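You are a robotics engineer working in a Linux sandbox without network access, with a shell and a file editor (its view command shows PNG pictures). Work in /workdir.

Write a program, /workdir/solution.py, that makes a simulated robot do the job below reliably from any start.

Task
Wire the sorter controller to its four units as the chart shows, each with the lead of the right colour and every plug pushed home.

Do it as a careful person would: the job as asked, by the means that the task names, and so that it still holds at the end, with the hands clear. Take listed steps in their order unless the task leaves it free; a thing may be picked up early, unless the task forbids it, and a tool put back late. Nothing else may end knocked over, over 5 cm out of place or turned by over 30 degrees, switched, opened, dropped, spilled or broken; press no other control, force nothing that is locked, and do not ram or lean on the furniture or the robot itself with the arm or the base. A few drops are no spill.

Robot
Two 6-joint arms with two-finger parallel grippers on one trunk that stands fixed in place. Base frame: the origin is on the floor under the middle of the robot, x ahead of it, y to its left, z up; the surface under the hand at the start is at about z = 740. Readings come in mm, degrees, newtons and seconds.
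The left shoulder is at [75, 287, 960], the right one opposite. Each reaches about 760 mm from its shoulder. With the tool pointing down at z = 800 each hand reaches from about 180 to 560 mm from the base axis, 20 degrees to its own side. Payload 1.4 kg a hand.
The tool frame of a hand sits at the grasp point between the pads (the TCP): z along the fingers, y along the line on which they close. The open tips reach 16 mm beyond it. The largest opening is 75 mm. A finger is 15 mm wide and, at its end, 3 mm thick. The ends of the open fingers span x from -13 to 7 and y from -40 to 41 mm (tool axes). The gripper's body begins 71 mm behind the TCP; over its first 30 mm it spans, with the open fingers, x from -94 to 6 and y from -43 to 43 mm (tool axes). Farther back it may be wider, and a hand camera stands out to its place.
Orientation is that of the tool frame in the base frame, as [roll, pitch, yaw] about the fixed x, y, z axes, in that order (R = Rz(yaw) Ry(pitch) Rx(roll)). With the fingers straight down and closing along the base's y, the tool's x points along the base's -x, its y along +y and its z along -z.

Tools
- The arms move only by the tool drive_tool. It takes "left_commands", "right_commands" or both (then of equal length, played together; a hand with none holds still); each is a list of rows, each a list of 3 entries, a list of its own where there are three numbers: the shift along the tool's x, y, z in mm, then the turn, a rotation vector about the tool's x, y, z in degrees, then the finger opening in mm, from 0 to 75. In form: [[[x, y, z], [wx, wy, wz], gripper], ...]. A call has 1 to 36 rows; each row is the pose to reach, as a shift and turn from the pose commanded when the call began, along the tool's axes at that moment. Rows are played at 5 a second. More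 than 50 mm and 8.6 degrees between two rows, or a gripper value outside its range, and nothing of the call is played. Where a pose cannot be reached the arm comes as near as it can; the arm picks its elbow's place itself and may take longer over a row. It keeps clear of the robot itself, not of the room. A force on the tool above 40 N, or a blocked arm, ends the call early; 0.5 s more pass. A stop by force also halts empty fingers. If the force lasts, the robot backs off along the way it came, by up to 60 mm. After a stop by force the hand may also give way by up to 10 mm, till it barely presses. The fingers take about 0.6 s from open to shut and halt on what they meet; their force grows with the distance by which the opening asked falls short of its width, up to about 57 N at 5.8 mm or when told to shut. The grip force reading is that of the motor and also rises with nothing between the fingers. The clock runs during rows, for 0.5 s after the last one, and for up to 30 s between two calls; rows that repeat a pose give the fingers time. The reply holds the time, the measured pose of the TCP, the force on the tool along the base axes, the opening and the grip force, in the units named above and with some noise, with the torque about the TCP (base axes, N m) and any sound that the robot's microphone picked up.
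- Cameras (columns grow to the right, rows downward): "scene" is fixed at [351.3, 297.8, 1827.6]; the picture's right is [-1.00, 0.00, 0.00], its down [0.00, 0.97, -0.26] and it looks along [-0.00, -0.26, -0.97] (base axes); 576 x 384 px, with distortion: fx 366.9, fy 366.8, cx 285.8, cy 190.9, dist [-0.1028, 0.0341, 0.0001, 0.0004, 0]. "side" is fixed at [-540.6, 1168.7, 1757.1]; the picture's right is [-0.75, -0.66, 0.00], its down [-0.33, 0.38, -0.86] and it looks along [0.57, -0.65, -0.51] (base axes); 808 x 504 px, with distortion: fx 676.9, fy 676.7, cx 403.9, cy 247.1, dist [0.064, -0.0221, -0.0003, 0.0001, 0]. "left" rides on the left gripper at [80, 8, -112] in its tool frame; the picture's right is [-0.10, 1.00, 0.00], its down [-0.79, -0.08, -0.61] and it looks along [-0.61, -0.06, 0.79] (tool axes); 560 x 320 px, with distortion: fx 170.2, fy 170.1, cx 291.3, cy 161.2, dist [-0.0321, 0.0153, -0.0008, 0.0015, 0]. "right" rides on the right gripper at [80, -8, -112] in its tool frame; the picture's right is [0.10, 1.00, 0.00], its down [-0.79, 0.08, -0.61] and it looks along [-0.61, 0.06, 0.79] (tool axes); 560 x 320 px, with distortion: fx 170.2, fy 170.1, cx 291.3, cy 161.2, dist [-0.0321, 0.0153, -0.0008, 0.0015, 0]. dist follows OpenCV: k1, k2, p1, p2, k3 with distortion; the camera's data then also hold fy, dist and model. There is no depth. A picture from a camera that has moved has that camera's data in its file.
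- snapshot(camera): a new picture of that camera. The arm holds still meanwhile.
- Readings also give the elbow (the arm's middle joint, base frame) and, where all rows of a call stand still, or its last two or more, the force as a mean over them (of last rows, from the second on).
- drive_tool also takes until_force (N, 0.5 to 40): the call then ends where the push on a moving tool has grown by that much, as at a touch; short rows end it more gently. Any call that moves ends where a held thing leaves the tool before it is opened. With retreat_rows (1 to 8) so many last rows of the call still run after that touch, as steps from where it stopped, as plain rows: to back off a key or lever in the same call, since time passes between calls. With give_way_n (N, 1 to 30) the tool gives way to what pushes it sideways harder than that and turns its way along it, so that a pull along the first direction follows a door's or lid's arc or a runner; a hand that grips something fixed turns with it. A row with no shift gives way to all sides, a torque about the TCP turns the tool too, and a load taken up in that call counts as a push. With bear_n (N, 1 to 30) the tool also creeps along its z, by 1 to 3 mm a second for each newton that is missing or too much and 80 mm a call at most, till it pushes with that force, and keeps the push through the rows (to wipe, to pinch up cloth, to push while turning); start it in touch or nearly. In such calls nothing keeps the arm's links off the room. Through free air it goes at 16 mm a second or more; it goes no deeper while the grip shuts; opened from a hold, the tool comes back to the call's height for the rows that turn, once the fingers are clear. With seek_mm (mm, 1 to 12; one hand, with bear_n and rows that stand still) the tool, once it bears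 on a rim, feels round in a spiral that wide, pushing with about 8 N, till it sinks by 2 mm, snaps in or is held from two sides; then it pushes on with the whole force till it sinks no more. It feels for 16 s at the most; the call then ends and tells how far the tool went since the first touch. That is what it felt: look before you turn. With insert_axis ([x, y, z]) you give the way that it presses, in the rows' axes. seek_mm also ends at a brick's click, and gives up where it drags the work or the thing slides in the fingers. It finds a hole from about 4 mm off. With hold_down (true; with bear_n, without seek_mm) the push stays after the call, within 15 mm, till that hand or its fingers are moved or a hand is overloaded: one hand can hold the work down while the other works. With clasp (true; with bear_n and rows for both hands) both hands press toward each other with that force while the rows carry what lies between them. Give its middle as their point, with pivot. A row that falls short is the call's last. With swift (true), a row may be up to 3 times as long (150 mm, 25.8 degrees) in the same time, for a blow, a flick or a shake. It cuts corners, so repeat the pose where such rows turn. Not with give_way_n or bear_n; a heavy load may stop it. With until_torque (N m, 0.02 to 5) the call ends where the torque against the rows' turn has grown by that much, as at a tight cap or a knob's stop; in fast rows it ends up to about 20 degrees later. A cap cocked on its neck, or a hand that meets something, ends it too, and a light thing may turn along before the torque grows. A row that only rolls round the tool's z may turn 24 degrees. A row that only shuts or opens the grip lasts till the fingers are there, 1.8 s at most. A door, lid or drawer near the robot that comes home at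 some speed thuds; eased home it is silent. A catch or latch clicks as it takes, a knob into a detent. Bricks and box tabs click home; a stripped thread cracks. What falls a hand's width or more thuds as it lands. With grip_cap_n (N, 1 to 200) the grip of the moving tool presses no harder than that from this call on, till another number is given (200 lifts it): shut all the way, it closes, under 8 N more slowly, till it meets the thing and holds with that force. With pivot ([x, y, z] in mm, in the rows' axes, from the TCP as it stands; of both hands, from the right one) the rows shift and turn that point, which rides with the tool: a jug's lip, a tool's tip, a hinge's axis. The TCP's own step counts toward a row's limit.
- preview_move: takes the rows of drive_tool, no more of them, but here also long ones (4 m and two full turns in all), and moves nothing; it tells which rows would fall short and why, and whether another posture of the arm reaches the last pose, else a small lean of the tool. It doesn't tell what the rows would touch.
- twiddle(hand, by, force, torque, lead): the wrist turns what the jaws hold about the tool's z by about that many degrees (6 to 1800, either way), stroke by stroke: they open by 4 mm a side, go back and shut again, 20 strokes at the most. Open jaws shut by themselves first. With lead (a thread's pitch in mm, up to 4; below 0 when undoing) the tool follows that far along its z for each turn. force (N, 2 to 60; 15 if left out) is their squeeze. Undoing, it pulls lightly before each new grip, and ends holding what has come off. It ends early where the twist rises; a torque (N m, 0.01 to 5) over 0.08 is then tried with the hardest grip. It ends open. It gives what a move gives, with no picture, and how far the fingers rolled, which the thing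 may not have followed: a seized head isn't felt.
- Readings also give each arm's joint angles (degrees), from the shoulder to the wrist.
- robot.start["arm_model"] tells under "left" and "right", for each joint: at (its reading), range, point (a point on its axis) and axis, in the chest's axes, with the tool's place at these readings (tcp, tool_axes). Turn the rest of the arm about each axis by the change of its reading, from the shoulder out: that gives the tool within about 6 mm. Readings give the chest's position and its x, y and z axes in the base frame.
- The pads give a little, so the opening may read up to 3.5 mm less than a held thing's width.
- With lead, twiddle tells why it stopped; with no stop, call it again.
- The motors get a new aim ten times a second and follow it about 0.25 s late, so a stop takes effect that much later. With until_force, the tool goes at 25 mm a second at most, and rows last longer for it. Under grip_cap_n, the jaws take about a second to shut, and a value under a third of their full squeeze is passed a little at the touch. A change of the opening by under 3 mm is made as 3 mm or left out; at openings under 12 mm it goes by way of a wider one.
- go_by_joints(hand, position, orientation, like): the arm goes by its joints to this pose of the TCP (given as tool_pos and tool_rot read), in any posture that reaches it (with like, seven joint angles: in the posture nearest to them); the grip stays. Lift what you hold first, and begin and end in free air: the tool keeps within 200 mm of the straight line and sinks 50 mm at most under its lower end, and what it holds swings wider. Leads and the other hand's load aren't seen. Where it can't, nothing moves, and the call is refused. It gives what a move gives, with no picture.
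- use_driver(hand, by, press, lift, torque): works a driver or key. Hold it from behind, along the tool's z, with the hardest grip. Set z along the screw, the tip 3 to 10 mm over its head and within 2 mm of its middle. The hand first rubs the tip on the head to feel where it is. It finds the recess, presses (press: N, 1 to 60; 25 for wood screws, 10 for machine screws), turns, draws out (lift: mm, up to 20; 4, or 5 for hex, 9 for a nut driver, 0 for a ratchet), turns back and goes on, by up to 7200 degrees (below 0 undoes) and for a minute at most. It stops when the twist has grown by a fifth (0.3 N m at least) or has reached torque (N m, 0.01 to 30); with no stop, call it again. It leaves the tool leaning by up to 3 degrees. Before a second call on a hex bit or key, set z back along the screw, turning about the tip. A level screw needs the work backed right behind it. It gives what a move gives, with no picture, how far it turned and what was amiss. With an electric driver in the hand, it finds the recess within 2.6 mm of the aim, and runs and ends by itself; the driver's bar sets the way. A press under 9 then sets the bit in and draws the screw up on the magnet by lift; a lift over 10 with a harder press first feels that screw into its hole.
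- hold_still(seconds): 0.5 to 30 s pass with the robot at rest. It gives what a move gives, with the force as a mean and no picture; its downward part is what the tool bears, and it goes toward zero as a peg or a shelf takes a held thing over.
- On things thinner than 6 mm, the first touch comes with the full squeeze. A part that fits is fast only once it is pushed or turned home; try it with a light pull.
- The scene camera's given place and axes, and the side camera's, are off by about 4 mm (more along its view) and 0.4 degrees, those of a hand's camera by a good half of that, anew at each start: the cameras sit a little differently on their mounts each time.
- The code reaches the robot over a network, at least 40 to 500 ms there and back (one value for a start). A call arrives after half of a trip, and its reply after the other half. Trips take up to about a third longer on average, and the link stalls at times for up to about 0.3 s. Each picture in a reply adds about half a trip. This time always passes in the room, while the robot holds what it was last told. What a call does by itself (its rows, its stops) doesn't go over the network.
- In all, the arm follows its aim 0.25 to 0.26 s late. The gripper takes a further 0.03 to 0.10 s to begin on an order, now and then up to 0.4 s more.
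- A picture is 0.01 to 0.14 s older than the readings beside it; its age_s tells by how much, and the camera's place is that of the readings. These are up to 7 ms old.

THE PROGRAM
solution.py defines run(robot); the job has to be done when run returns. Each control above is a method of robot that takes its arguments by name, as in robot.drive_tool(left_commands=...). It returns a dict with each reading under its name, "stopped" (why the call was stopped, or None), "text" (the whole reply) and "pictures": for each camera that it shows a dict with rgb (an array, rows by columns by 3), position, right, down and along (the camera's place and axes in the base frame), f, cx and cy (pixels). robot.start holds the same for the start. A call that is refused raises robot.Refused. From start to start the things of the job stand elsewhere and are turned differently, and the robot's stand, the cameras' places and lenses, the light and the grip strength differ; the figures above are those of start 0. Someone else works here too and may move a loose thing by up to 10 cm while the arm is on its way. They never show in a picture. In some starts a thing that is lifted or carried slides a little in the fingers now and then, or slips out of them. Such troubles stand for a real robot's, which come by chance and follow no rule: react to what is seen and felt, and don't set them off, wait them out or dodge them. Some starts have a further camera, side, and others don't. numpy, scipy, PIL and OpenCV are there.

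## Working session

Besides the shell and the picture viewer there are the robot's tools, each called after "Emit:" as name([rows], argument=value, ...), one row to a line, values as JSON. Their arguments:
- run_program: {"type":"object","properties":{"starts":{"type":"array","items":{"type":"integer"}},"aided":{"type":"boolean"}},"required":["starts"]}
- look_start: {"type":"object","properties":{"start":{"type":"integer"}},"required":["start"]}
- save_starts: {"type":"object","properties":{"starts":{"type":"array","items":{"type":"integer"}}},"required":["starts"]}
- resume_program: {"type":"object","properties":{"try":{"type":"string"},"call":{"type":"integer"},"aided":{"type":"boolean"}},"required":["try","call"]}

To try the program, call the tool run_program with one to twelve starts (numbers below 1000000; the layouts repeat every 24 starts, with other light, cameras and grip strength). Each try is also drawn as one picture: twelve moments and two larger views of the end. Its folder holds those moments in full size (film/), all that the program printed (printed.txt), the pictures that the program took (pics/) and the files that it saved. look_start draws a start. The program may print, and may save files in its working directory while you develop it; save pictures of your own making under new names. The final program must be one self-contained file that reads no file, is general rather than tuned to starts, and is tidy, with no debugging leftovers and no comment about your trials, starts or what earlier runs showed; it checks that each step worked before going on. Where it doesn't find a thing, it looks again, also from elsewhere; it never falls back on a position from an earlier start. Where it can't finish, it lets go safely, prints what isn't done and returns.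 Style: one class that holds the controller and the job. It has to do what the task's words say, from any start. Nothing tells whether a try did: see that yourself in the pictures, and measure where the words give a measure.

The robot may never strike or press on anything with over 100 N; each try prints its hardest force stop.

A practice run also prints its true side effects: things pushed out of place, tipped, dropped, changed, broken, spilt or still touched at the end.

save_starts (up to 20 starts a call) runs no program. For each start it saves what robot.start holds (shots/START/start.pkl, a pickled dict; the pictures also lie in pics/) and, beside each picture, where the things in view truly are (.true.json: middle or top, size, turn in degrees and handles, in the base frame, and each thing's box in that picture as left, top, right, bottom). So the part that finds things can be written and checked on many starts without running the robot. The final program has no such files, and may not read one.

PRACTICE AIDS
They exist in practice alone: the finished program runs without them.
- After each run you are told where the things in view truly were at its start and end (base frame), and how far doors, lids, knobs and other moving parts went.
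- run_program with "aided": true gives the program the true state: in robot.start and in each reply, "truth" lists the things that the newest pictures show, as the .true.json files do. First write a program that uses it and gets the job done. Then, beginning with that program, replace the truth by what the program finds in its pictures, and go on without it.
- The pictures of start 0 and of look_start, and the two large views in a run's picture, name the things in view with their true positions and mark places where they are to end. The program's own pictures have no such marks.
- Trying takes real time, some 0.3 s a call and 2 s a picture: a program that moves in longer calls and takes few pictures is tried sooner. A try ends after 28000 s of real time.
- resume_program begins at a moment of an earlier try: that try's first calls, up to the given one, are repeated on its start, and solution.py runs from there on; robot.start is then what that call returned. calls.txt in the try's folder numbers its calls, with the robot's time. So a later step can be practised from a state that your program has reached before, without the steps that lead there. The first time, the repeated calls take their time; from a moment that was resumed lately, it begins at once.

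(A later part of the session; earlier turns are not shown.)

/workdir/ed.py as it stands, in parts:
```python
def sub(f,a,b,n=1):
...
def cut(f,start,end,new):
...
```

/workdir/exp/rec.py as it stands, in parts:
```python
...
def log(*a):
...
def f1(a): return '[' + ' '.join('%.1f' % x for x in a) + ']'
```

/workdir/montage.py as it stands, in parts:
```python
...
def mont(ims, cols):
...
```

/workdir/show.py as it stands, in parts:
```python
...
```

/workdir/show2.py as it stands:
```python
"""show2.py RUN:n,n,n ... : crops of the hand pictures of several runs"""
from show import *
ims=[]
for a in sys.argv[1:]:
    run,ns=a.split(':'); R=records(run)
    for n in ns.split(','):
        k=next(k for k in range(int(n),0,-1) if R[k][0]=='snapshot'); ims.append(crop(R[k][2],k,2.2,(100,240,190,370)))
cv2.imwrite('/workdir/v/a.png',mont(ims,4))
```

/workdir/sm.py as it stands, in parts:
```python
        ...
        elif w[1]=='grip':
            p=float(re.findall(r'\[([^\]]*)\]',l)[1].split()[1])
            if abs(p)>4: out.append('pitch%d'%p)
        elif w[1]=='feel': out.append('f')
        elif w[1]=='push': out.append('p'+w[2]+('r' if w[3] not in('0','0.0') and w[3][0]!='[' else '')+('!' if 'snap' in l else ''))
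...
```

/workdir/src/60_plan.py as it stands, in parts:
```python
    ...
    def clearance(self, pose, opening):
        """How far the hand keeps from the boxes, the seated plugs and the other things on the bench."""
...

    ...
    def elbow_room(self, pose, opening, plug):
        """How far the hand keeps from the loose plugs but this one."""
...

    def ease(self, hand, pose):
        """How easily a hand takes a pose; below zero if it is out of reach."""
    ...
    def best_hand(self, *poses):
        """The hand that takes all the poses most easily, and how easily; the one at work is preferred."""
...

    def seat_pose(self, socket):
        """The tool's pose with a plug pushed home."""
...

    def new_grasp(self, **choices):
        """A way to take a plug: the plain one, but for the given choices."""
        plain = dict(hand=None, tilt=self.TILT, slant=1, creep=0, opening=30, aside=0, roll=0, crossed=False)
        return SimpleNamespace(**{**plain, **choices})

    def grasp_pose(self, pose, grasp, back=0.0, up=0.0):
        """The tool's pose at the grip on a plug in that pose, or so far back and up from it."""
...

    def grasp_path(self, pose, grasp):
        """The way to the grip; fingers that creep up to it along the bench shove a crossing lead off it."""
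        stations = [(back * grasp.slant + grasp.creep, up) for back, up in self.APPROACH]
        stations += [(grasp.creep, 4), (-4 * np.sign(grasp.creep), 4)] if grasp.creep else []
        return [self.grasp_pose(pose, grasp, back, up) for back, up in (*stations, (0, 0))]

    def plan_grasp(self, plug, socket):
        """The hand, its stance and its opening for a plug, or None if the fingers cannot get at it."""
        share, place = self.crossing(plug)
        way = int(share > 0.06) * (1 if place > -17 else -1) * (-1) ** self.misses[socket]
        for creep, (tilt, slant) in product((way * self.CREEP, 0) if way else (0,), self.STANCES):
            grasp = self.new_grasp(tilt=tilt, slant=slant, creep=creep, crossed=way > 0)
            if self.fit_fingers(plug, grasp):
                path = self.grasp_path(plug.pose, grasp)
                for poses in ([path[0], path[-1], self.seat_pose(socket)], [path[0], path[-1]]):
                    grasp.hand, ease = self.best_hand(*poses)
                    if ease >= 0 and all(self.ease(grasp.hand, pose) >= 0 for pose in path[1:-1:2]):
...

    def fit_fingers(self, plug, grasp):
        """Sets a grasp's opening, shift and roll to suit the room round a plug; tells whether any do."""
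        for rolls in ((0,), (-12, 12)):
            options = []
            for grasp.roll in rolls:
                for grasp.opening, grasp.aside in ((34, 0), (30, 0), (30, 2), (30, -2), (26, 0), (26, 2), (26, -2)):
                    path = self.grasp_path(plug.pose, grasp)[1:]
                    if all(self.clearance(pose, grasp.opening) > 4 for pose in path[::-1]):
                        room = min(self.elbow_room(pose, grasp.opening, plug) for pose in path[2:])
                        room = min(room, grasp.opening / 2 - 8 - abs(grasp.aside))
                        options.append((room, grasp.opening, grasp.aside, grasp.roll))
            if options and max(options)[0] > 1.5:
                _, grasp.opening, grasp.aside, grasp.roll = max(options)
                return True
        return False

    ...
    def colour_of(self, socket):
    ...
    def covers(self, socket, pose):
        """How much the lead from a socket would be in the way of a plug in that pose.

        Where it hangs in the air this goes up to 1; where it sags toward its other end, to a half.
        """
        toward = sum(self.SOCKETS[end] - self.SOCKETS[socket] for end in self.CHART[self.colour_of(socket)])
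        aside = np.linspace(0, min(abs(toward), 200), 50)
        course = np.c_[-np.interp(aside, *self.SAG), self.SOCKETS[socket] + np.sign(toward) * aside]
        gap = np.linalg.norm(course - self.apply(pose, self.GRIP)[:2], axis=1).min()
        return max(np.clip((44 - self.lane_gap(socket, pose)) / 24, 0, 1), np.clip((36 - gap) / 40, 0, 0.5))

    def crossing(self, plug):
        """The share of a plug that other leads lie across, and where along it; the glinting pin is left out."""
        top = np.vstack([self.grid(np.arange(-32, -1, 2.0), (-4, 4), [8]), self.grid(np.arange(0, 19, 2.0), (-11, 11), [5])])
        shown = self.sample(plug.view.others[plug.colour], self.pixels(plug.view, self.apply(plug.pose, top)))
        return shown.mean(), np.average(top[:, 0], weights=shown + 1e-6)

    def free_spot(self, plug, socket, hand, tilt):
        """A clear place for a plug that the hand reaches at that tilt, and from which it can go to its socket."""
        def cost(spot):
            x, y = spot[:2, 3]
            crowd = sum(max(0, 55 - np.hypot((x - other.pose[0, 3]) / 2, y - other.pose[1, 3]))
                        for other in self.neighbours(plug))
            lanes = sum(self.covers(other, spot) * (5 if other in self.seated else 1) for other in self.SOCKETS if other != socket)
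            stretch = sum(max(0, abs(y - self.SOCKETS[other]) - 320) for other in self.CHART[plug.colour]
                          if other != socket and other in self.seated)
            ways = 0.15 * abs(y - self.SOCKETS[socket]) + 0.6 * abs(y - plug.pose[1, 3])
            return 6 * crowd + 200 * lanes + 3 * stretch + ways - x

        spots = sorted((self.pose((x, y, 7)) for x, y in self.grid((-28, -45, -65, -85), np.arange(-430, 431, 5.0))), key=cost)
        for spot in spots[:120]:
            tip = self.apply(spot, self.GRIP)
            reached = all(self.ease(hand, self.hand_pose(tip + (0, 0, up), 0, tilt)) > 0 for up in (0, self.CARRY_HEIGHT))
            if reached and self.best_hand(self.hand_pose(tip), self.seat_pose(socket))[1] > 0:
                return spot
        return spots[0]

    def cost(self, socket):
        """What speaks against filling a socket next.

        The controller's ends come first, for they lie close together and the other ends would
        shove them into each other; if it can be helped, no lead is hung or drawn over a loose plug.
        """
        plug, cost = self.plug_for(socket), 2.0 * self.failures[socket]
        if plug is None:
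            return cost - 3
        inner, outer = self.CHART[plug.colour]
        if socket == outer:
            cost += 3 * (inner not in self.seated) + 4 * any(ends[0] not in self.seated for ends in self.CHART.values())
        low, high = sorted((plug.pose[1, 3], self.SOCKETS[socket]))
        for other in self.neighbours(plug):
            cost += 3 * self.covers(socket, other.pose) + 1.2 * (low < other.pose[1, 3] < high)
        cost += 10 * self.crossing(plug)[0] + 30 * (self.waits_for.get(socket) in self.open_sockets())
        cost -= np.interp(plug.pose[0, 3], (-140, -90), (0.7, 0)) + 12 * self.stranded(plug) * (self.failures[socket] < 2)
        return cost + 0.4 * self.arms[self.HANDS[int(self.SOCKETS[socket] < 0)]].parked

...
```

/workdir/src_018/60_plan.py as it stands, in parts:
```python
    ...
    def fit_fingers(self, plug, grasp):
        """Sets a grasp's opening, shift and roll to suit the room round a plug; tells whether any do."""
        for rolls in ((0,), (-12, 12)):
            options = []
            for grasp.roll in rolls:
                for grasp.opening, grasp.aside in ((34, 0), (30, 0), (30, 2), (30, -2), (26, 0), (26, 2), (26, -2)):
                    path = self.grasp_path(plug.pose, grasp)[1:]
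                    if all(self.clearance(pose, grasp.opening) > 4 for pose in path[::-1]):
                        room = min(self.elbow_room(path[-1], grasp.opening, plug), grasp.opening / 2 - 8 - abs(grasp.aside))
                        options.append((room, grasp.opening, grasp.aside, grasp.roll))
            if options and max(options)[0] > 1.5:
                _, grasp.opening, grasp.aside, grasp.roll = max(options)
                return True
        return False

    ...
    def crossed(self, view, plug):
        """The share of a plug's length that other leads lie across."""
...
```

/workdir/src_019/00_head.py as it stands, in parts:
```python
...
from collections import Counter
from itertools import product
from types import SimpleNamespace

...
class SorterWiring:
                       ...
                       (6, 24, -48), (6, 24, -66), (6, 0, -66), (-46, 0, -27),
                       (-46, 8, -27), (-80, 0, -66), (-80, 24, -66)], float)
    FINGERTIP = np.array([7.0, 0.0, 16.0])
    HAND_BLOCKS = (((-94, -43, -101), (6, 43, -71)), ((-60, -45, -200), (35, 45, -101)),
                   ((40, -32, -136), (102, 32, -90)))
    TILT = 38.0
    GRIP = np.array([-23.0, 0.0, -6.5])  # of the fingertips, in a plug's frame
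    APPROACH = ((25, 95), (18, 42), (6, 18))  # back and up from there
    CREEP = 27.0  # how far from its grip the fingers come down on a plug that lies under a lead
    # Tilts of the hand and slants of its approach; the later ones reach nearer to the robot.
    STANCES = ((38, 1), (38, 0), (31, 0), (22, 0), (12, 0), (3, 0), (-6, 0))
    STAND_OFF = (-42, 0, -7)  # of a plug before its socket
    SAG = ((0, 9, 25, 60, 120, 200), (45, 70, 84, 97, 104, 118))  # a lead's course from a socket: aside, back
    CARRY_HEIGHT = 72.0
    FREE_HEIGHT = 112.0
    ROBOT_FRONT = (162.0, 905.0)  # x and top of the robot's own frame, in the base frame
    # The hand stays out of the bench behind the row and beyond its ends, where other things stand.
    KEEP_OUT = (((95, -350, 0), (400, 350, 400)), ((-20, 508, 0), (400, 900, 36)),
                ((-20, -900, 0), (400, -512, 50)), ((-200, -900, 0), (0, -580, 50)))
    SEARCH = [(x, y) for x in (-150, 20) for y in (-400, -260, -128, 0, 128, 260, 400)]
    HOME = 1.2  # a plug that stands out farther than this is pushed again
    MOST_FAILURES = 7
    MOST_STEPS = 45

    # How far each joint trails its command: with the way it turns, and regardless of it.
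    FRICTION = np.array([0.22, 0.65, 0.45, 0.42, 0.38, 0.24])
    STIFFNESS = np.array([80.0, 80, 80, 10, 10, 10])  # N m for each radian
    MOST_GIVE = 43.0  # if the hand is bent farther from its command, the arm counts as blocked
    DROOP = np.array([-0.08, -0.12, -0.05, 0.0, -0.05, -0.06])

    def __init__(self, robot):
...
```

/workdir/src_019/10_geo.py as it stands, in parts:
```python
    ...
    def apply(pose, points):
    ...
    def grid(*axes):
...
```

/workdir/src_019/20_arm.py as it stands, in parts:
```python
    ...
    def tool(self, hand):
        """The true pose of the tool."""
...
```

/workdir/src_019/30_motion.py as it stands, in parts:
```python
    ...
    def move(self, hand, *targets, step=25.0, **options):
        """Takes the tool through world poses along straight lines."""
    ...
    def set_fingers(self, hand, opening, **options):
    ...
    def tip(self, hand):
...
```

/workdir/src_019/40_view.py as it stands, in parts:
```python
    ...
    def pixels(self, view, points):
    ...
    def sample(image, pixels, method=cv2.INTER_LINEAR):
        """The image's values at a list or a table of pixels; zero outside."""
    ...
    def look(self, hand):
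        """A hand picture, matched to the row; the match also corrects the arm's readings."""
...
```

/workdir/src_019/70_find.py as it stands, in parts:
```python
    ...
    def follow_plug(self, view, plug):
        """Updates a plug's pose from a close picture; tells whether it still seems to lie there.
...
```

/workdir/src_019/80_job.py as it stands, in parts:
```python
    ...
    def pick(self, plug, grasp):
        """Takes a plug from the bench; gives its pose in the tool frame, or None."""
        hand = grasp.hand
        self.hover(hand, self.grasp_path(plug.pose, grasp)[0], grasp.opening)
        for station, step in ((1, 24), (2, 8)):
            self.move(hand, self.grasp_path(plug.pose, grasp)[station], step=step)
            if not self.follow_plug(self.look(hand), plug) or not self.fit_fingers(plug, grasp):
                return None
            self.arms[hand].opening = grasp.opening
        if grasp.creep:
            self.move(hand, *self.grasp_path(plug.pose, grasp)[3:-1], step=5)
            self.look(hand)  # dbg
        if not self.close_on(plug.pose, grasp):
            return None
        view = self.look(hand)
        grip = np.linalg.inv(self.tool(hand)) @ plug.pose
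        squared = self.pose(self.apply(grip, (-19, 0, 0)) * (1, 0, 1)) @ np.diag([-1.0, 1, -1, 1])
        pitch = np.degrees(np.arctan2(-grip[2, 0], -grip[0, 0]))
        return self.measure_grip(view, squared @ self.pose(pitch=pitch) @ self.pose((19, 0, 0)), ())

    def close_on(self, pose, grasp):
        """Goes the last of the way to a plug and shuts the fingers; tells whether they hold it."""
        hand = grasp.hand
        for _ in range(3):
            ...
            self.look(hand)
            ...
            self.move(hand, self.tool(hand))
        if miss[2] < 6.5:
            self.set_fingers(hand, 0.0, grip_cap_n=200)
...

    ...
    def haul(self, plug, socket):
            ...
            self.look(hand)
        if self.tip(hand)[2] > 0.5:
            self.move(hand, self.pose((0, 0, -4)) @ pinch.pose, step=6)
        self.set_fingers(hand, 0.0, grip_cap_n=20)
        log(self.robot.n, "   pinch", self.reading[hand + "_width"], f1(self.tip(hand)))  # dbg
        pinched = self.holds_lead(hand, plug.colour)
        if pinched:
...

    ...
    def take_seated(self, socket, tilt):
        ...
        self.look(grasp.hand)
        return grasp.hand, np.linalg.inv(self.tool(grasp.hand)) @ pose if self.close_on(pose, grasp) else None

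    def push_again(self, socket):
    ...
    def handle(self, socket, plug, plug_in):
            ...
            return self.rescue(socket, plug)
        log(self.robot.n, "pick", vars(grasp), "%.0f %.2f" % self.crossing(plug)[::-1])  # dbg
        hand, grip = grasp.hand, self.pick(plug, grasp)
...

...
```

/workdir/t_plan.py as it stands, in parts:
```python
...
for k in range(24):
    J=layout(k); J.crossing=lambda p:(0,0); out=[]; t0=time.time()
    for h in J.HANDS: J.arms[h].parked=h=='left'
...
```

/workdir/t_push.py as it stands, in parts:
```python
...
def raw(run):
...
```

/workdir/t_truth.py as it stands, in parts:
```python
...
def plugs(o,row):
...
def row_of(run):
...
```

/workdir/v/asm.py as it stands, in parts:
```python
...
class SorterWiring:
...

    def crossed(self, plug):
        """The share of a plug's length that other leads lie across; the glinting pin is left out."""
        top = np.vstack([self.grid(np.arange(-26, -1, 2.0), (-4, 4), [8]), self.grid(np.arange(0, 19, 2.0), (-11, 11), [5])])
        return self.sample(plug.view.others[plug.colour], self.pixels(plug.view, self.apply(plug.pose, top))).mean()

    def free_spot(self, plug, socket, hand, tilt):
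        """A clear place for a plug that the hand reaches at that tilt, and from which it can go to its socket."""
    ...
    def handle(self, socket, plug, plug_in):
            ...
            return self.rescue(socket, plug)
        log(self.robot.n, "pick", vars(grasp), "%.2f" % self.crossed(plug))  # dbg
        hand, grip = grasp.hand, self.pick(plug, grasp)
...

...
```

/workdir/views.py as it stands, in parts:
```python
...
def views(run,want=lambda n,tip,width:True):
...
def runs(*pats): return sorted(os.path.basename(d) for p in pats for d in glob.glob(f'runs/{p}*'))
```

View /workdir/v/a.png

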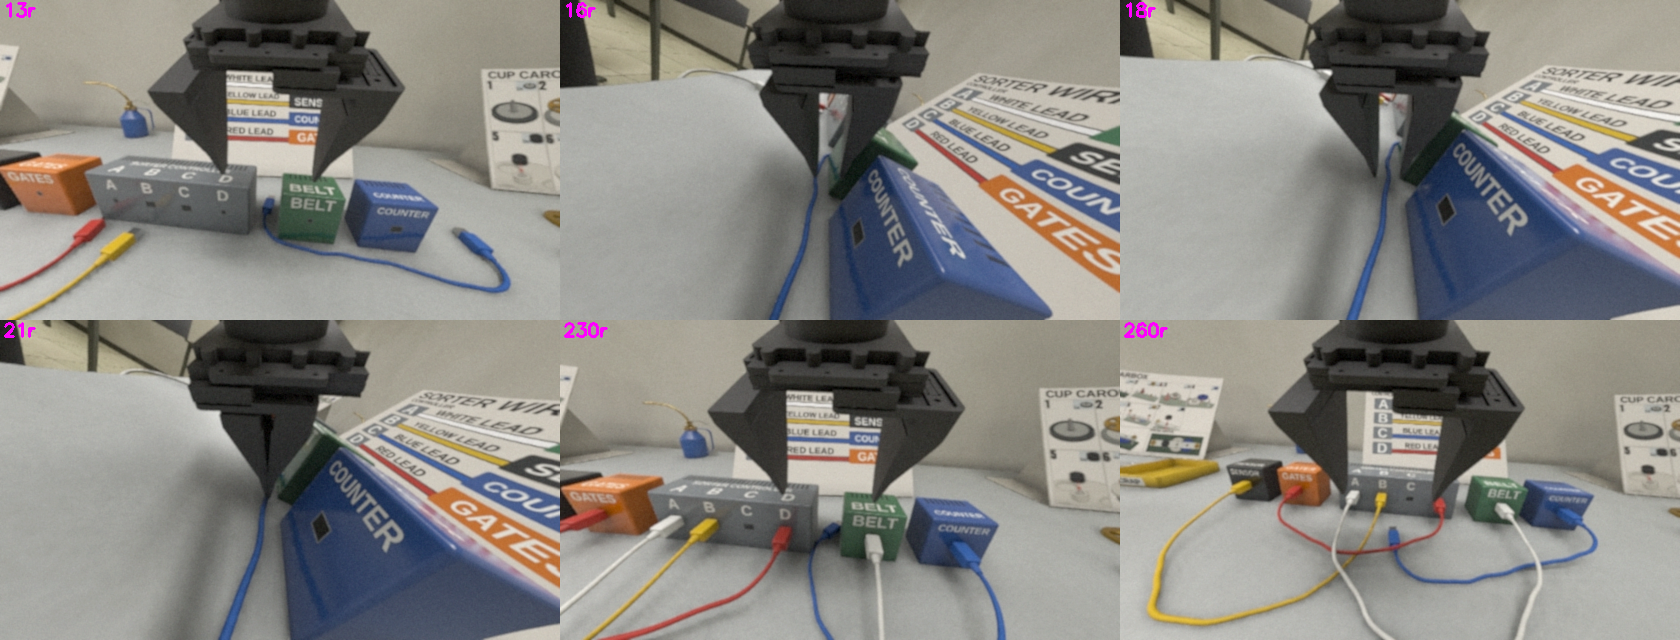

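```bash
cd /workdir && p(){ sed -n "/^$2 ==/,/^$3 ==/p" runs/$1/log.txt | grep -v 'view\|suits\|trim\|==' | cut -c1-165; echo; }; p 025_start44 34 49; p 025_start44 72 92; p 025_start44 171 179; p 025_start44 202 221;  p 025_start44 271 289; p 025_start41 109 139; python3 show2.py 025_start29:260,265,267,269 025_start44:72,79,81,85 025_start44:271,276,278,282 025_start44:34,41,174,207
```

```text
34 pick {'hand': 'left', 'tilt': 38, 'slant': 1, 'creep': 0, 'opening': 34, 'aside': 0, 'roll': 0, 'crossed': False} -19 0.04
37    follow 0.97 [-115.1 14.8 7.1][-5.4 1.1 -0.7]0.91 [-112.7 14.7 7.4][-4.7 1.4 -1.2]0.78 2.09
39    follow 0.94 [-115.0 15.2 7.0][-4.2 0.8 0.0]0.74 [-115.1 15.3 7.0][-4.0 0.6 0.1]0.76 1.95
41    miss [10.0 -2.3 10.5] [-1.0, 2.2, 3.5]
43    miss [9.1 -1.4 8.7] [-1.1, 1.1, 3.7]
45    miss [8.6 -1.3 8.2] [-1.2, 1.6, 3.8]

72 pick {'hand': 'left', 'tilt': 38, 'slant': 1, 'creep': 27.0, 'opening': 34, 'aside': 0, 'roll': 0, 'crossed': True} 8 0.08
75    follow 0.91 [-84.5 -85.8 7.2][-9.8 -0.4 0.2]0.83 [-83.0 -86.1 7.2][-10.0 1.5 0.6]0.88 1.76
77    follow 0.85 [-84.5 -86.0 7.2][-10.1 0.2 0.0]0.93 [-80.8 -86.9 6.3][-10.0 2.0 -0.2]0.97 1.64
81    miss [3.9 -2.0 5.6] [-0.5, -0.4, 2.3]
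83    miss [5.0 -1.6 4.3] [0.3, -0.7, 2.6]
85    miss [4.5 -2.0 4.5] [1.5, 0.3, 2.3]
86    STOP stopped in row 3 (left hand): the held thing left the tool; the commanded pose is now the measured one
87    shut 0.0 41.7

171 pick {'hand': 'right', 'tilt': 38, 'slant': 1, 'creep': 0, 'opening': 34, 'aside': 0, 'roll': 0, 'crossed': False} -7 0.00
174    follow 0.52 [-142.3 -351.0 7.3][-43.6 -0.1 -0.0]0.31
176    follow 0.60 [-142.2 -349.9 7.3][-45.2 -0.0 -0.1]0.21

202 pick {'hand': 'left', 'tilt': 38, 'slant': 1, 'creep': -27.0, 'opening': 34, 'aside': 0, 'roll': 0, 'crossed': False} -5 0.43
205    follow 0.89 [-95.7 14.2 7.2][-4.1 -0.6 0.4]0.63 [-110.9 14.6 7.1][-9.5 -0.3 0.3]0.65 1.74
207    follow 0.80 [-110.4 14.6 7.0][-5.7 -0.3 0.3]0.66 [-109.0 14.3 6.6][-5.8 0.1 0.2]0.66 1.99
211    miss [14.0 -0.6 12.3] [1.3, 1.6, 2.7]
213    miss [14.3 -0.2 11.0] [1.4, 1.4, 3.2]
215    miss [14.5 0.4 10.5] [1.3, 2.4, 3.0]

271 pick {'hand': 'left', 'tilt': 38, 'slant': 1, 'creep': 27.0, 'opening': 34, 'aside': 0, 'roll': 0, 'crossed': True} 10 0.23
274    follow 0.84 [-110.0 22.4 7.0][14.4 0.5 -0.9]0.83 [-108.5 22.9 7.2][14.7 2.3 -0.1]0.85 2.15
276    follow 0.83 [-108.8 22.7 7.2][14.1 0.8 -0.6]0.91 [-107.0 23.2 7.2][14.1 2.3 0.1]0.97 2.21
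280    miss [2.2 -1.1 3.6] [0.3, -1.0, 2.5]
282    miss [2.0 -0.8 3.6] [-0.1, 1.1, 3.1]
284    miss [1.9 -1.2 3.5] [-1.3, 1.8, 2.6]
285    shut 2.2 54.2

109 pick {'hand': 'left', 'tilt': 38, 'slant': 1, 'creep': 0, 'opening': 34, 'aside': 0, 'roll': 0, 'crossed': False} -7 0.00
112    follow 0.74 [-97.1 -119.0 6.8][19.1 -0.0 -0.1]0.83 [-96.4 -118.7 6.8][19.2 0.7 0.8]0.86 1.93
114    follow 0.70 [-95.9 -118.7 7.0][19.6 0.0 0.2]0.80 [-94.3 -118.1 7.0][19.5 1.3 1.3]0.86 1.90
116    miss [-1.8 -1.0 7.5] [-2.9, 0.6, 4.9]
118    miss [-1.8 -0.9 7.3] [-3.0, -0.2, 6.7]
123 pick {'hand': 'left', 'tilt': 38, 'slant': 1, 'creep': 0, 'opening': 34, 'aside': 0, 'roll': 0, 'crossed': False} -7 0.00
126    follow 0.79 [-97.6 -119.4 6.9][19.6 -0.6 0.0]0.85 [-97.4 -118.9 6.9][19.5 -0.5 0.5]0.86 1.93
128    follow 0.67 [-95.7 -118.9 7.1][19.2 0.2 0.4]0.79 [-93.8 -118.1 6.9][19.6 1.6 0.9]0.83 1.79
130    miss [-3.4 0.0 7.1] [-3.3, 0.0, 4.8]
132    miss [-3.5 -0.2 7.0] [-3.6, -0.5, 6.2]
```

View /workdir/v/a.png

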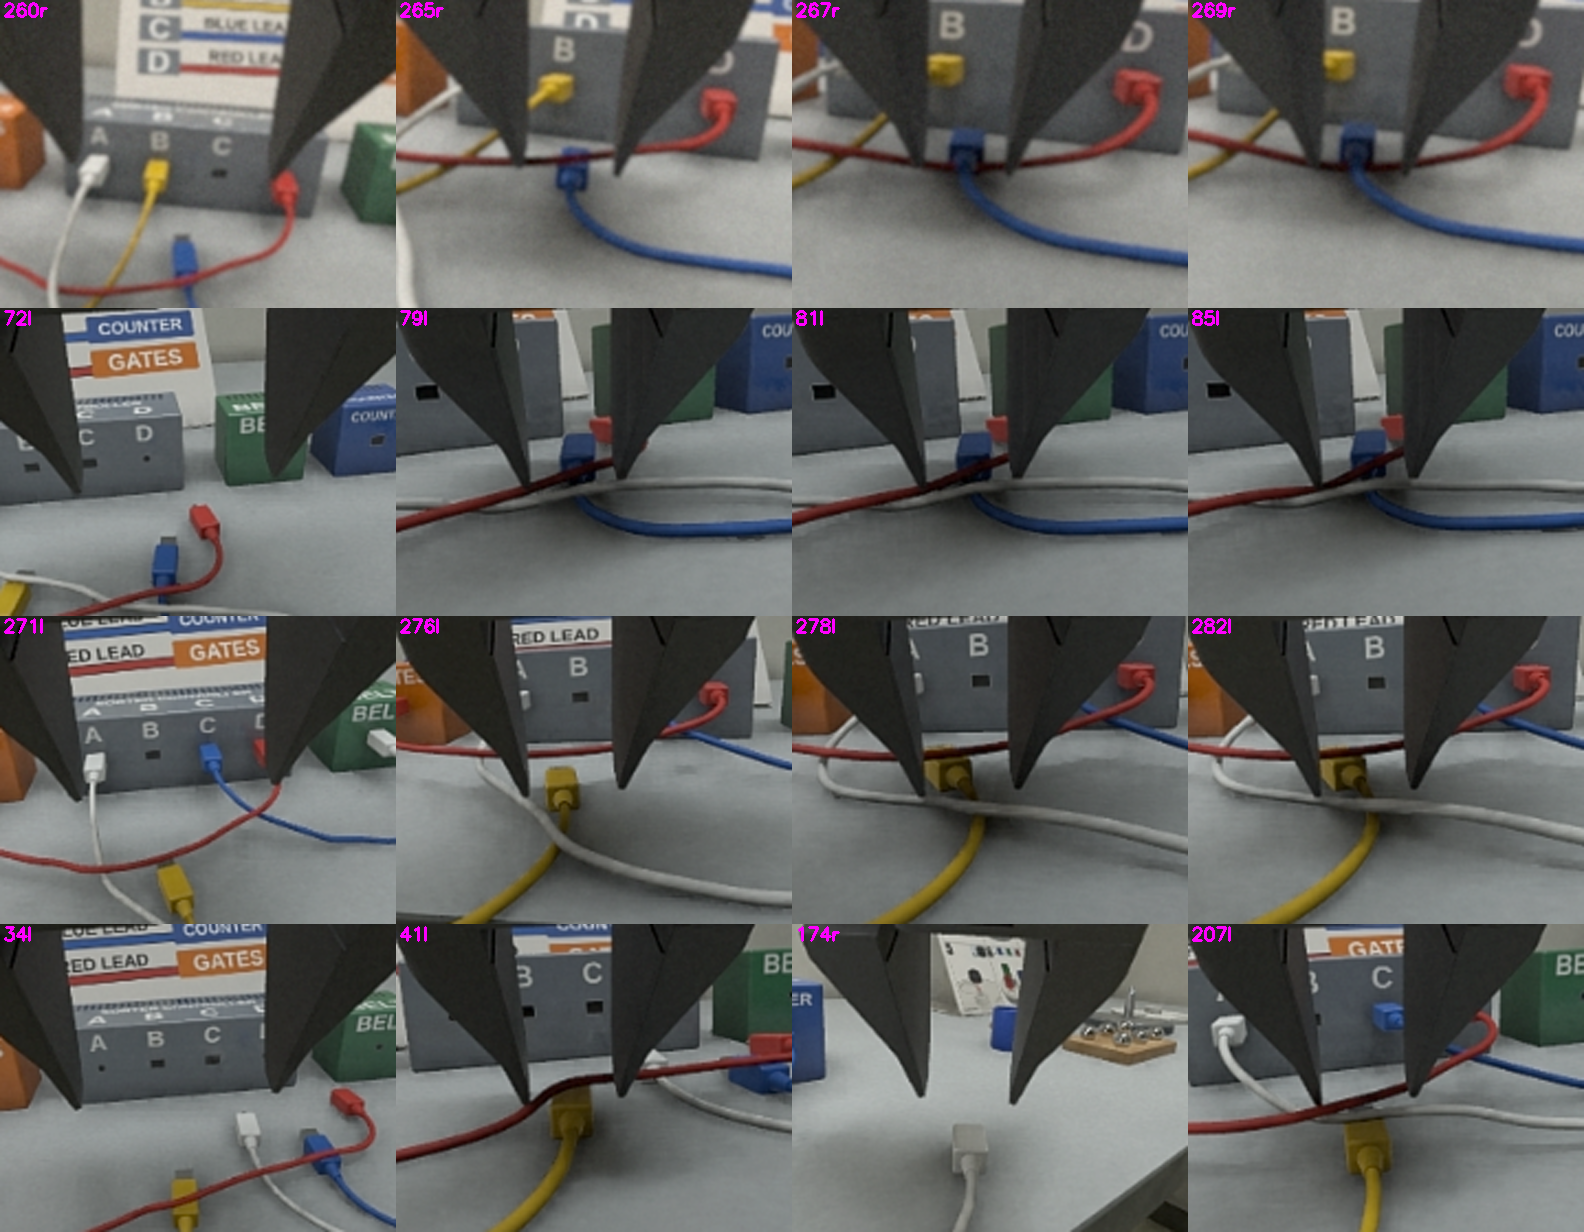

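```bash
cd /workdir && cat t_x.py | head -40; cat views.py | head -30; python3 show2.py 025_start41:109,114,118,195 025_start24:77,80,84,88 025_start35:96,100,104,108 025_start25:27,32,34,36; sed -n '/^77 ==/,/^92 ==/p' runs/025_start24/log.txt | cut -c1-200 | head -5;  grep -B1 '^96 ==' runs/025_start35/log.txt | cut -c1-200; grep -B1 '^77 ==' runs/025_start24/log.txt | cut -c1-200
```

```text
"""crops of the picks that were flagged as crossed: view from above, and after the grip"""
from dev import *
from montage import mont
import sys
m=load(); S=m.SorterWiring
from views import notes,runs
from t_truth import plugs,row_of
ims=[]
for run in runs(*sys.argv[1:]):
    L=open(f'runs/{run}/log.txt').read().splitlines(); R=None
    for i,l in enumerate(L):
        w=l.split()
        if len(w)>1 and w[1]=='pick' and float(w[-1])>.05:
            R=R or records(run); looks={n:v for n,t,v in notes(run) if t=='look'}; n=int(w[0]); s=L[i-1].split()[-2]
            g=[int(x.split()[0]) for x in L[i+1:i+10] if ' grip ' in x][:1]; f=[int(x.split()[0]) for x in L[i+1:i+3] if 'follow' in x][:1]
            if not g: continue
            out=[]
            for k,K,c in ((f[0],3,None),(g[0],2,(280,165))):
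                im=list(R[k][2]['pictures'].values())[0]['rgb'][::-1,::-1,::-1]; c=c or (275,185); h=int(85/K*1.0); wd=int(100/K)
                out.append(cv2.resize(np.uint8(255*(im[c[1]-h:c[1]+h,c[0]-wd:c[0]+wd]/255.)**.8),(200,170),interpolation=cv2.INTER_CUBIC))
            im=np.hstack(out); cv2.putText(im,f'{run[1:3]}/{run[9:]} {n} {s} {w[-1]}',(3,14),0,.5,(255,0,255),2); ims.append(im)
print(len(ims)); cv2.imwrite('v/a.png',mont(ims,4))
"""hand views of recorded runs with the camera poses that the program found, and the truth"""
from dev import *
from t_truth import plugs,row_of
from montage import mont
m=load(); S=m.SorterWiring
def notes(run):
    f=open(f'runs/{run}/notes.pkl','rb'); out=[]
    while True:
        try: out.append(pickle.load(f))
        except EOFError: return out
def views(run,want=lambda n,tip,width:True):
    R=records(run); row=row_of(run); f=Fake(R[0][2]); J=S(f); looks={n:v for n,t,v in notes(run) if t=='look'}; known={}
    for n,(name,kw,o) in enumerate(R):
        if isinstance(o,str): continue
        if name!='snapshot' and 't' in o: J.reading=o
        if n in looks:
            P,T,agree,placed,seated=looks[n][:5]; h=kw['camera']
            if not want(n,S.apply(T,S.FINGERTIP),J.reading[h+'_width']): continue
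            f.next=o; v=J.hand_view(h); v.pose=P; v.tool=T; J.seated=dict.fromkeys(seated,0.); v.placed=placed
            v.match=types.SimpleNamespace(agree=agree); v.n=n; v.hand=h; v.width=J.reading[h+'_width']
            J.sort_colours(v,J.bench_mask(v)); J.mark_white(v); J.mark_crossings(v)
            v.truth=[(c,S.pose(p,a,t)) for c,p,a,t in plugs(o,row)]
            yield J,v
def runs(*pats): return sorted(os.path.basename(d) for p in pats for d in glob.glob(f'runs/{p}*'))
77 == connect A 128.2
77 haul right 11 [-79.6 -109.6 75.8 0.9] 0 25 0
84    pinch 3.2 [-79.5 -109.9 1.4]
85    pinched {'white': 0.0, 'yellow': 0.0, 'blue': 0.0, 'red': 0.0}
90 view right [-148.1 -163.3 115.2] 0.88 w*1.8(-48,21,-34,0) w*1.7(-1,-352,-19,0) y1.7(-20,432,-1,0) b*2.0(-104,-4,5,0) b*2.0(-53,-295,1,0) r1.8(-69,235,25,0)
96 view left [-90.2 -60.7 113.7] 0.92 w*1.8(-7,-62,-8,0) w1.5(-73,-419,10,0) y2.1(-27,399,0,0) b2.0(-76,-257,24,0) r*2.1(-33,124,12,0) r2.1(-117,358,6,0)
96 == connect A 145.8
77 view right [-106.0 -33.0 112.7] 0.90 w*1.9(-16,-32,16,0) w1.3(28,-405,154,9) y1.7(-20,432,-1,0) b*2.1(-61,-170,-54,0) b1.7(-41,-339,21,0) r*1.8(-69,235,25,0)
77 == connect A 128.2
```

View /workdir/v/a.png

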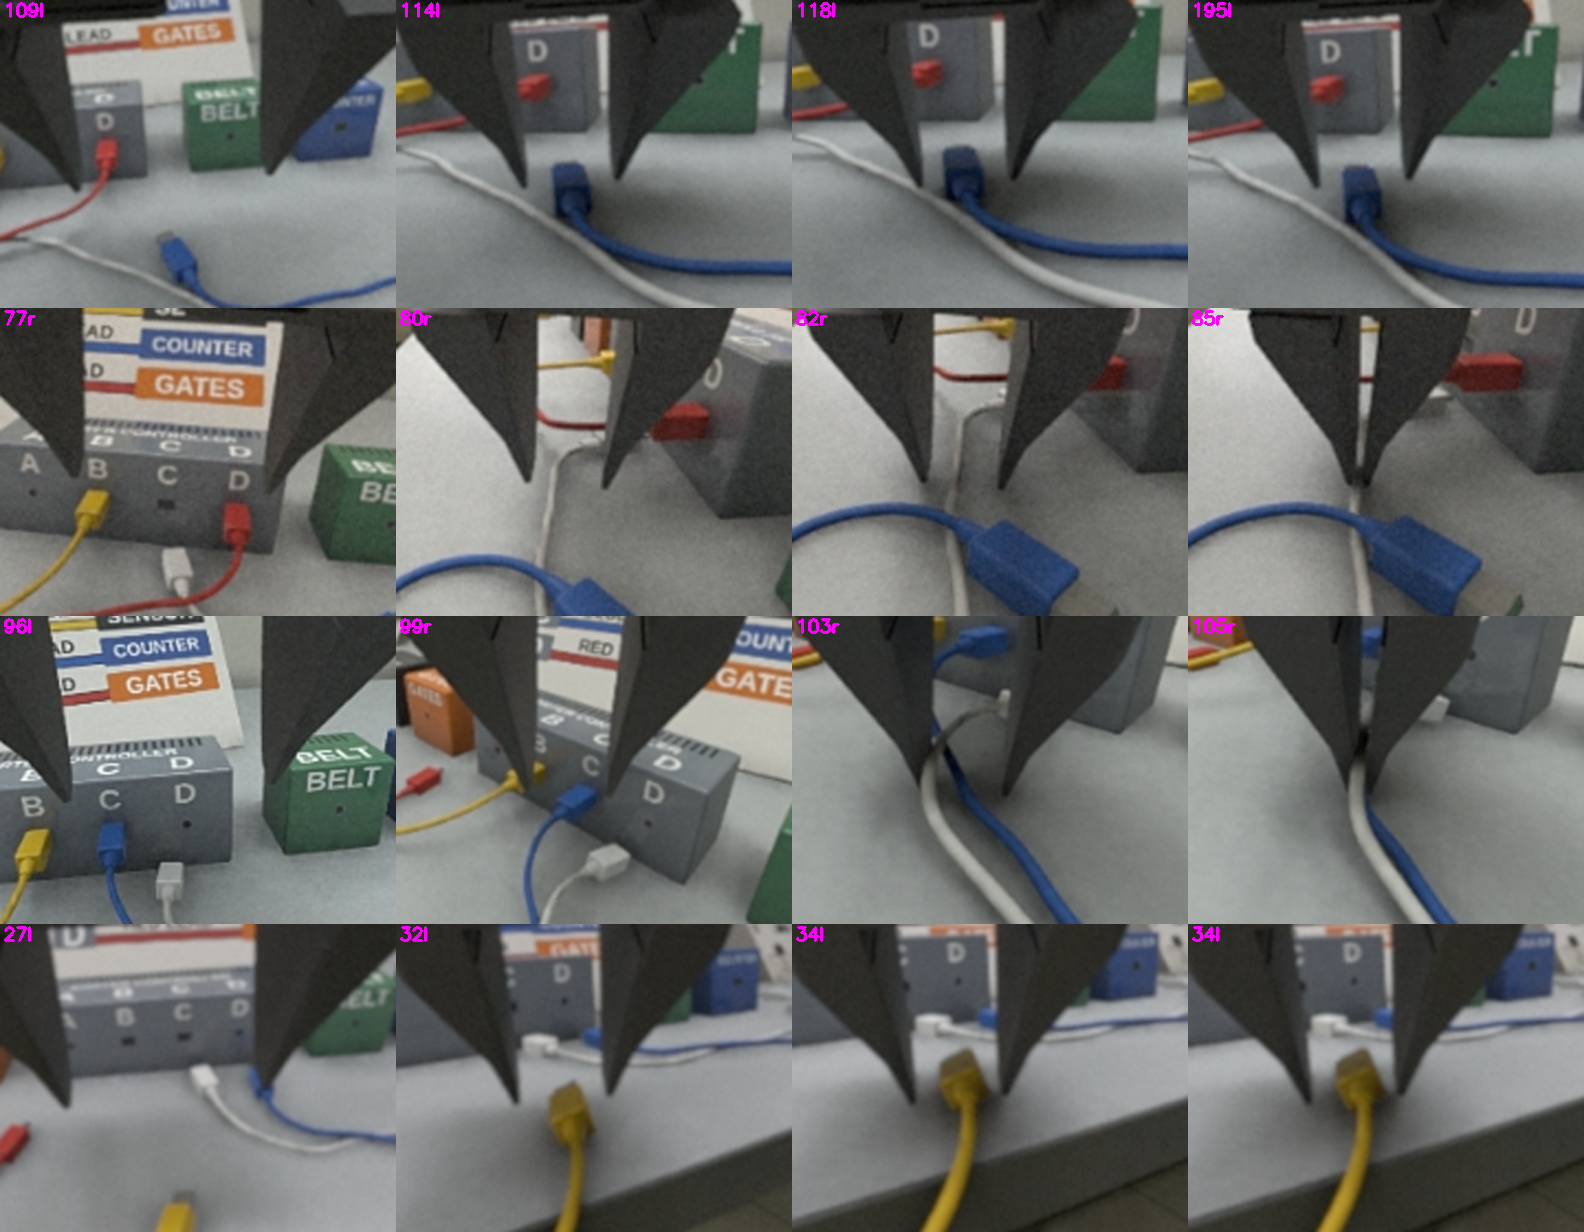

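```bash
cd /workdir && cat > t_edge.py <<'E'
from dev import *
from t_truth import plugs,row_of
from t_push import raw
import sys
for run in sorted((os.path.basename(d) for p in sys.argv[1:] for d in glob.glob(f'runs/{p}')),key=lambda r:(int(r[9:])%24,r)):
    R=raw(run); row=row_of(run); first={}; worst={}
    for n,(name,kw,o) in enumerate(R):
        if isinstance(o,str): continue
        for c,p,a,t in plugs(o,row):
            tail=p[0]-28*np.cos(np.radians(a))
            if n<12: first[c]=min(first.get(c,0),tail)
            if tail<worst.get(c,(0,))[0]: worst[c]=(tail,n,p[1],p[2],a,t)
    out=['%s %d->%d@%d(y%d z%d a%d p%d)'%(c[0],first.get(c,0),*w) for c,w in worst.items() if w[0]<-165]
    if out: print(run,int(run[9:])%24,*out,sep='  ')
E
python3 t_edge.py '01[678]*' '025*'
```

```text
017_start1  1  y -181->-181@35(y-6 z9 a-19 p1)
025_start25  1  y -181->-181@0(y-4 z10 a-22 p1)
018_start2  2  w -195->-195@0(y-417 z13 a-25 p12)
016_start3  3  w -207->-207@0(y-15 z18 a23 p24)
017_start3  3  w -207->-208@27(y-16 z19 a17 p26)
025_start27  3  w -207->-270@35(y221 z-504 a-43 p-68)
018_start4  4  r -160->-201@106(y237 z7 a49 p0)  w -183->-184@21(y-422 z9 a-14 p3)
016_start5  5  w -155->-185@31(y-18 z10 a-40 p0)
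017_start5  5  r -135->-173@164(y233 z7 a53 p0)  w -155->-176@159(y-371 z7 a-57 p0)
017_start7  7  r -110->-168@130(y250 z7 a59 p0)
025_start31  7  r -110->-190@180(y232 z7 a63 p0)
016_start9  9  y -187->-187@22(y26 z8 a-13 p3)  b -191->-191@38(y-10 z8 a8 p2)
017_start9  9  y -187->-187@22(y26 z8 a-15 p3)  b -191->-191@38(y-13 z6 a8 p-1)
025_start33  9  y -187->-187@0(y29 z8 a-12 p4)  b -191->-191@38(y-9 z7 a8 p1)
018_start10  10  b -72->-189@190(y-291 z7 a-32 p0)
017_start11  11  r -145->-196@103(y375 z7 a-1 p0)
025_start35  11  r -145->-194@26(y340 z7 a10 p0)
016_start12  12  y -171->-192@171(y41 z8 a17 p4)
025_start36  12  y -171->-171@0(y27 z9 a-5 p0)
017_start15  15  y -190->-192@22(y23 z14 a-22 p9)  b -152->-166@71(y-335 z7 a-45 p0)
018_start15  15  y -190->-192@22(y21 z9 a-21 p6)  b -152->-165@52(y-342 z7 a-19 p0)
017_start17  17  r -184->-184@0(y-18 z7 a-22 p0)
025_start41  17  r -184->-184@0(y-18 z7 a-22 p0)
018_start18  18  b -131->-174@71(y-74 z7 a34 p0)
025_start43  19  w -185->-185@0(y-390 z7 a-14 p0)
016_start20  20  y -134->-181@213(y-2 z8 a8 p3)
025_start44  20  w -125->-165@78(y-369 z7 a-54 p0)
018_start21  21  w -171->-171@0(y-59 z7 a13 p0)
018_start22  22  y -179->-180@241(y32 z9 a12 p0)
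018_start23  23  r -114->-251@243(y-15 z-174 a125 p-57)
```

```bash
cd /workdir && python3 - <<'E'
from ed import *
sub('00_head.py','''    CREEP = 27.0  # how far from its grip the fingers come down on a plug that lies under a lead
''','''    SWEEP = ((0, 22), (-27, 20), (-27, 4), (5, 4))  # the same, for the way that shoves a lead off the grip
''')
sub('00_head.py','from itertools import product\n','')
sub('00_head.py','MOST_FAILURES = 7\n    MOST_STEPS = 45','MOST_FAILURES = 10\n    MOST_STEPS = 60')
sub('60_plan.py','slant=1, creep=0, opening=30','slant=1, opening=30')
cut('60_plan.py','    def grasp_path(','    def fit_fingers','''    def grasp_path(self, pose, grasp):
        return [self.grasp_pose(pose, grasp, back * grasp.slant, up) for back, up in (*self.APPROACH, (0, 0))]

    def plan_grasp(self, plug, socket):
        """The hand, its stance and its opening for a plug, or None if the fingers cannot get at it."""
        for tilt, slant in self.STANCES:
            grasp = self.new_grasp(tilt=tilt, slant=slant, crossed=self.crossed(plug) > 0.03)
            if self.fit_fingers(plug, grasp):
                path = self.grasp_path(plug.pose, grasp)
                for poses in ([path[0], path[3], self.seat_pose(socket)], path[::3]):
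                    grasp.hand, ease = self.best_hand(*poses)
                    if min(ease, self.ease(grasp.hand, path[1])) >= 0:
                        return grasp
        return None

''')
sub('60_plan.py','''                        room = min(self.elbow_room(pose, grasp.opening, plug) for pose in path[2:])
                        room = min(room, grasp.opening / 2 - 8 - abs(grasp.aside))
''','''                        room = min(self.elbow_room(path[-1], grasp.opening, plug), grasp.opening / 2 - 8 - abs(grasp.aside))
''')
cut('60_plan.py','    def crossing(','    def free_spot','''    def crossed(self, plug):
        """The share of a plug's length along which other leads show on both its sides."""
        sides = [self.apply(plug.pose, self.grid(np.arange(-30, 21, 2.0), [y], [5])) for y in (-12, 12)]
        return min(self.sample(plug.view.others[plug.colour], self.pixels(plug.view, side)).mean() for side in sides)

''')
sub('60_plan.py','10 * self.crossing(plug)[0]','8 * self.crossed(plug)')
sub('80_job.py','''"%.0f %.2f" % self.crossing(plug)[::-1])''','''"%.2f" % self.crossed(plug))''')
sub('60_plan.py','''            stretch = sum(max(0, abs(y - self.SOCKETS[other]) - 320) for other in self.CHART[plug.colour]
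                          if other != socket and other in self.seated)
            ways = 0.15 * abs(y - self.SOCKETS[socket]) + 0.6 * abs(y - plug.pose[1, 3])
            return 6 * crowd + 200 * lanes + 3 * stretch + ways - x

''','''            ways = 0.15 * abs(y - self.SOCKETS[socket]) + 0.6 * abs(y - plug.pose[1, 3])
            return 6 * crowd + 200 * lanes + self.strain(plug, socket, y) + ways - x

''')
sub('60_plan.py','''    def free_spot(''','''    def strain(self, plug, socket, y):
        """What speaks against taking a plug to that place: it would tug at its other end, or drag that off the bench."""
        end = next(end for end in self.CHART[plug.colour] if end != socket)
        if end in self.seated:
            return 3 * max(0, abs(y - self.SOCKETS[end]) - 320)
        others = [other.pose[:2, 3] for other in self.loose[plug.colour] if other is not plug]
        return sum((0.3 if min(x, plug.pose[0, 3]) > -125 else 5) * max(0, abs(y - place) - abs(plug.pose[1, 3] - place) - 80)
                   for x, place in others)

    def free_spot(''')
sub('60_plan.py','np.clip((36 - gap) / 40, 0, 0.5))','np.clip((36 - gap) / 60, 0, 0.3))')
sub('60_plan.py','where it sags toward its other end, to a half.','where it sags toward its other end, to 0.3.')
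sub('80_job.py','''            if not self.follow_plug(self.look(hand), plug) or not self.fit_fingers(plug, grasp):
''','''            if not (self.follow_plug(self.look(hand), plug) or station == 2) or not self.fit_fingers(plug, grasp):
''')
sub('80_job.py','''        if grasp.creep:
            self.move(hand, *self.grasp_path(plug.pose, grasp)[3:-1], step=5)
            self.look(hand)  # dbg
        if not self.close_on(plug.pose, grasp):
            return None
''','''        miss = self.come_down(plug.pose, grasp)
        if miss[2] > 5 and self.sweep(plug, grasp):
            miss, grasp.crossed = self.come_down(plug.pose, grasp), False
        if not self.close_on(plug.pose, grasp, miss):
            return None
''')
cut('80_job.py','    def close_on(','        if miss[2] < 6.5:','''    def come_down(self, pose, grasp):
        """Goes the last of the way to the grip on a plug; gives by how much the fingertips miss it."""
        self.move(grasp.hand, self.grasp_pose(pose, grasp), step=4.5)
        self.look(grasp.hand)
        miss = self.apply(np.linalg.inv(pose), self.tip(grasp.hand)) - self.GRIP
        log(self.robot.n, "   miss", f1(miss), self.reading[grasp.hand + "_wrist_force"])  # dbg
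        return miss - (0, grasp.aside, 0)

    def sweep(self, plug, grasp):
        """Shoves a lead that the fingertips landed on back from the grip, if there is room; tells whether there was."""
        path = [self.grasp_pose(plug.pose, grasp, back, up) for back, up in self.SWEEP]
        room = min(min(self.clearance(pose, grasp.opening), self.elbow_room(pose, grasp.opening, plug)) for pose in path)
        log(self.robot.n, "   sweep %.1f" % room)  # dbg
        if room > 1.5:
            self.move(grasp.hand, *path, step=6)
        return room > 1.5

    def close_on(self, pose, grasp, miss):
        """Makes up for a miss and shuts the fingers on a plug; tells whether they hold it."""
        def touches():
            return self.reading[hand + "_wrist_force"][2] > 6

        hand = grasp.hand
        for _ in range(2):
            if abs(miss[0]) > 3.5 or abs(miss[1]) > 4 or (miss[2] > 2.5 and not touches()):
                miss = self.come_down(pose, grasp)
        if touches():
            self.move(hand, self.tool(hand))
''')
sub('80_job.py','''        return grasp.hand, np.linalg.inv(self.tool(grasp.hand)) @ pose if self.close_on(pose, grasp) else None
''','''        held = self.close_on(pose, grasp, self.come_down(pose, grasp))
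        return grasp.hand, np.linalg.inv(self.tool(grasp.hand)) @ pose if held else None
''')
sub('80_job.py','''        if self.tip(hand)[2] > 0.5:
            self.move(hand, self.pose((0, 0, -4)) @ pinch.pose, step=6)
        self.set_fingers(hand, 0.0, grip_cap_n=20)
        log(self.robot.n, "   pinch", self.reading[hand + "_width"], f1(self.tip(hand)))  # dbg
''','''        for depth in (4, 7, 10):
            self.arms[hand].opening = 13.0
            self.move(hand, self.pose((0, 0, -depth)) @ pinch.pose, step=2)
            self.set_fingers(hand, 0.0, grip_cap_n=20)
            log(self.robot.n, "   pinch", self.reading[hand + "_width"], f1(self.tip(hand)), self.reading[hand + "_wrist_force"])  # dbg
            if self.reading[hand + "_width"] > 2:
                break
''')
E
sed -i 's/J.crossing=lambda p:(0,0)/J.crossed=lambda p:0/' t_plan.py; sed -i "s/        elif w\[1\]=='feel'/        elif w[1]=='sweep': out.append('SWEEP'+('' if float(w[2])>1.5 else '-'))\n        elif w[1]=='feel'/" sm.py
python3 t_plan.py | grep '\*\|HAUL\|UNPL' | cut -c1-130
cat > t_cr.py <<'E'
from views import *
import re,sys
ims=[];vals=[]
for run in runs(*sys.argv[1:]):
    L=open(f'runs/{run}/log.txt').read().splitlines(); P={}
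    for i,l in enumerate(L):
        w=l.split()
        if len(w)>1 and w[1]=='pick':
            f=[x for x in L[i+1:i+3] if 'follow' in x][:1]
            if f:
                a=[list(map(float,g.split())) for g in re.findall(r'\[([^\]]*)\]',f[0])[:2]]
                P[int(w[0])]=(L[i-1].split()[-2],S.pose(a[0],*a[1]))
    for J,v in views(run,lambda n,t,w:n in P):
        s,pose=P[v.n]; p=types.SimpleNamespace(colour=J.colour_of(s),pose=pose,view=v); x=J.crossed(p); vals.append(x)
        c=np.int32(J.pixels(v,J.apply(pose,[(-14,0,0)]))[0])
        im=np.pad(v.rgb,((40,40),(40,40),(0,0)))[c[1]+16:c[1]+64,c[0]+16:c[0]+64][::-1,::-1,::-1]
        im=cv2.resize(np.uint8(255*im**.8),(110,110),interpolation=cv2.INTER_CUBIC); cv2.putText(im,'%.2f'%x,(3,14),0,.5,(255,0,255),2); ims.append(im)
o=np.argsort(vals)[::-1]; print(len(vals),np.sum(np.array(vals)>.03)); cv2.imwrite('v/a.png',mont([ims[i] for i in o[:84]],14))
E
python3 t_cr.py 025 018_start2
```

```text
0 HAULC(-28,-125) Br Dr Ar[38,1,30,-12] Cr COUr BELr GATl SENl 1s
1 Bl HAULCOU(-28,-345) Al Cl Dl GATl SENl COUr BELr 1s
2 *BELr[38,0,34,0](-28,-415) Br Cr Dr Ar COUr BELr GATl SENl 1s
3 *Al[3,0,34,0](-45,-110) Cl Bl Al Dl COUr[31,0,34,0] BELr[38,0,34,0] GATl SENl[38,0,34,0] 2s
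4 *BELr[12,0,34,0](-28,-425) Br[38,1,30,0] Cr Dr[38,1,30,0] Ar GATl[31,0,34,0] SENl COUr BELr 2s
5 HAULC(-28,-130) Cr Bl Dl Al GATl BELr COUr SENl 1s
8 *GATl(-28,360) Al Cl Bl[38,0,34,0] Dl GATl SENl COUr BELr 1s
9 *Bl[12,0,34,0](-28,30) *Cl[12,0,34,0](-45,-110) Bl Dl Al Cr COUr[38,0,34,0] BELr GATl SENl 2s
11 *SENl(-28,400) Cl[31,0,34,0] Bl[38,1,30,0] *Dl(-28,120) Al Dl GATl[38,0,34,0] SENl COUr BELr 1s
13 *GATl[38,1,34,-12](-28,345) Cr[38,0,34,0] Bl Dl Al GATl SENl COUr BELr 1s
14 *GATl[38,1,34,12](-28,360) Bl Al Cr Dl GATl SENl COUr[38,1,30,0] BELr 1s
15 *Bl[3,0,34,0](-28,140) *BELr[38,1,30,12](-28,-360) Cr Dr Al Bl COUr[38,0,34,0] BELr GATl SENl[38,0,34,0] 2s
17 *Dl[12,0,34,0](-28,-70) Al Bl Dl Cl SENl GATl BELr COUr 1s
18 *BELr(-28,-420) *Ar(-28,140) Cr Br Dr Al GATl SENl COUr BELr 1s
19 *BELr[38,0,34,0](-28,-420) Br Dr Al Cr COUr BELr GATl[38,1,30,0] SENl 1s
20 *Dr(-28,120) Bl Al Cl Dl GATl SENl COUr BELr 1s
22 Bl *GATl[38,1,34,-12](-28,350) *Dl(-28,120) Al Cr Dl GATl SENl COUr BELr 1s
160 21
```

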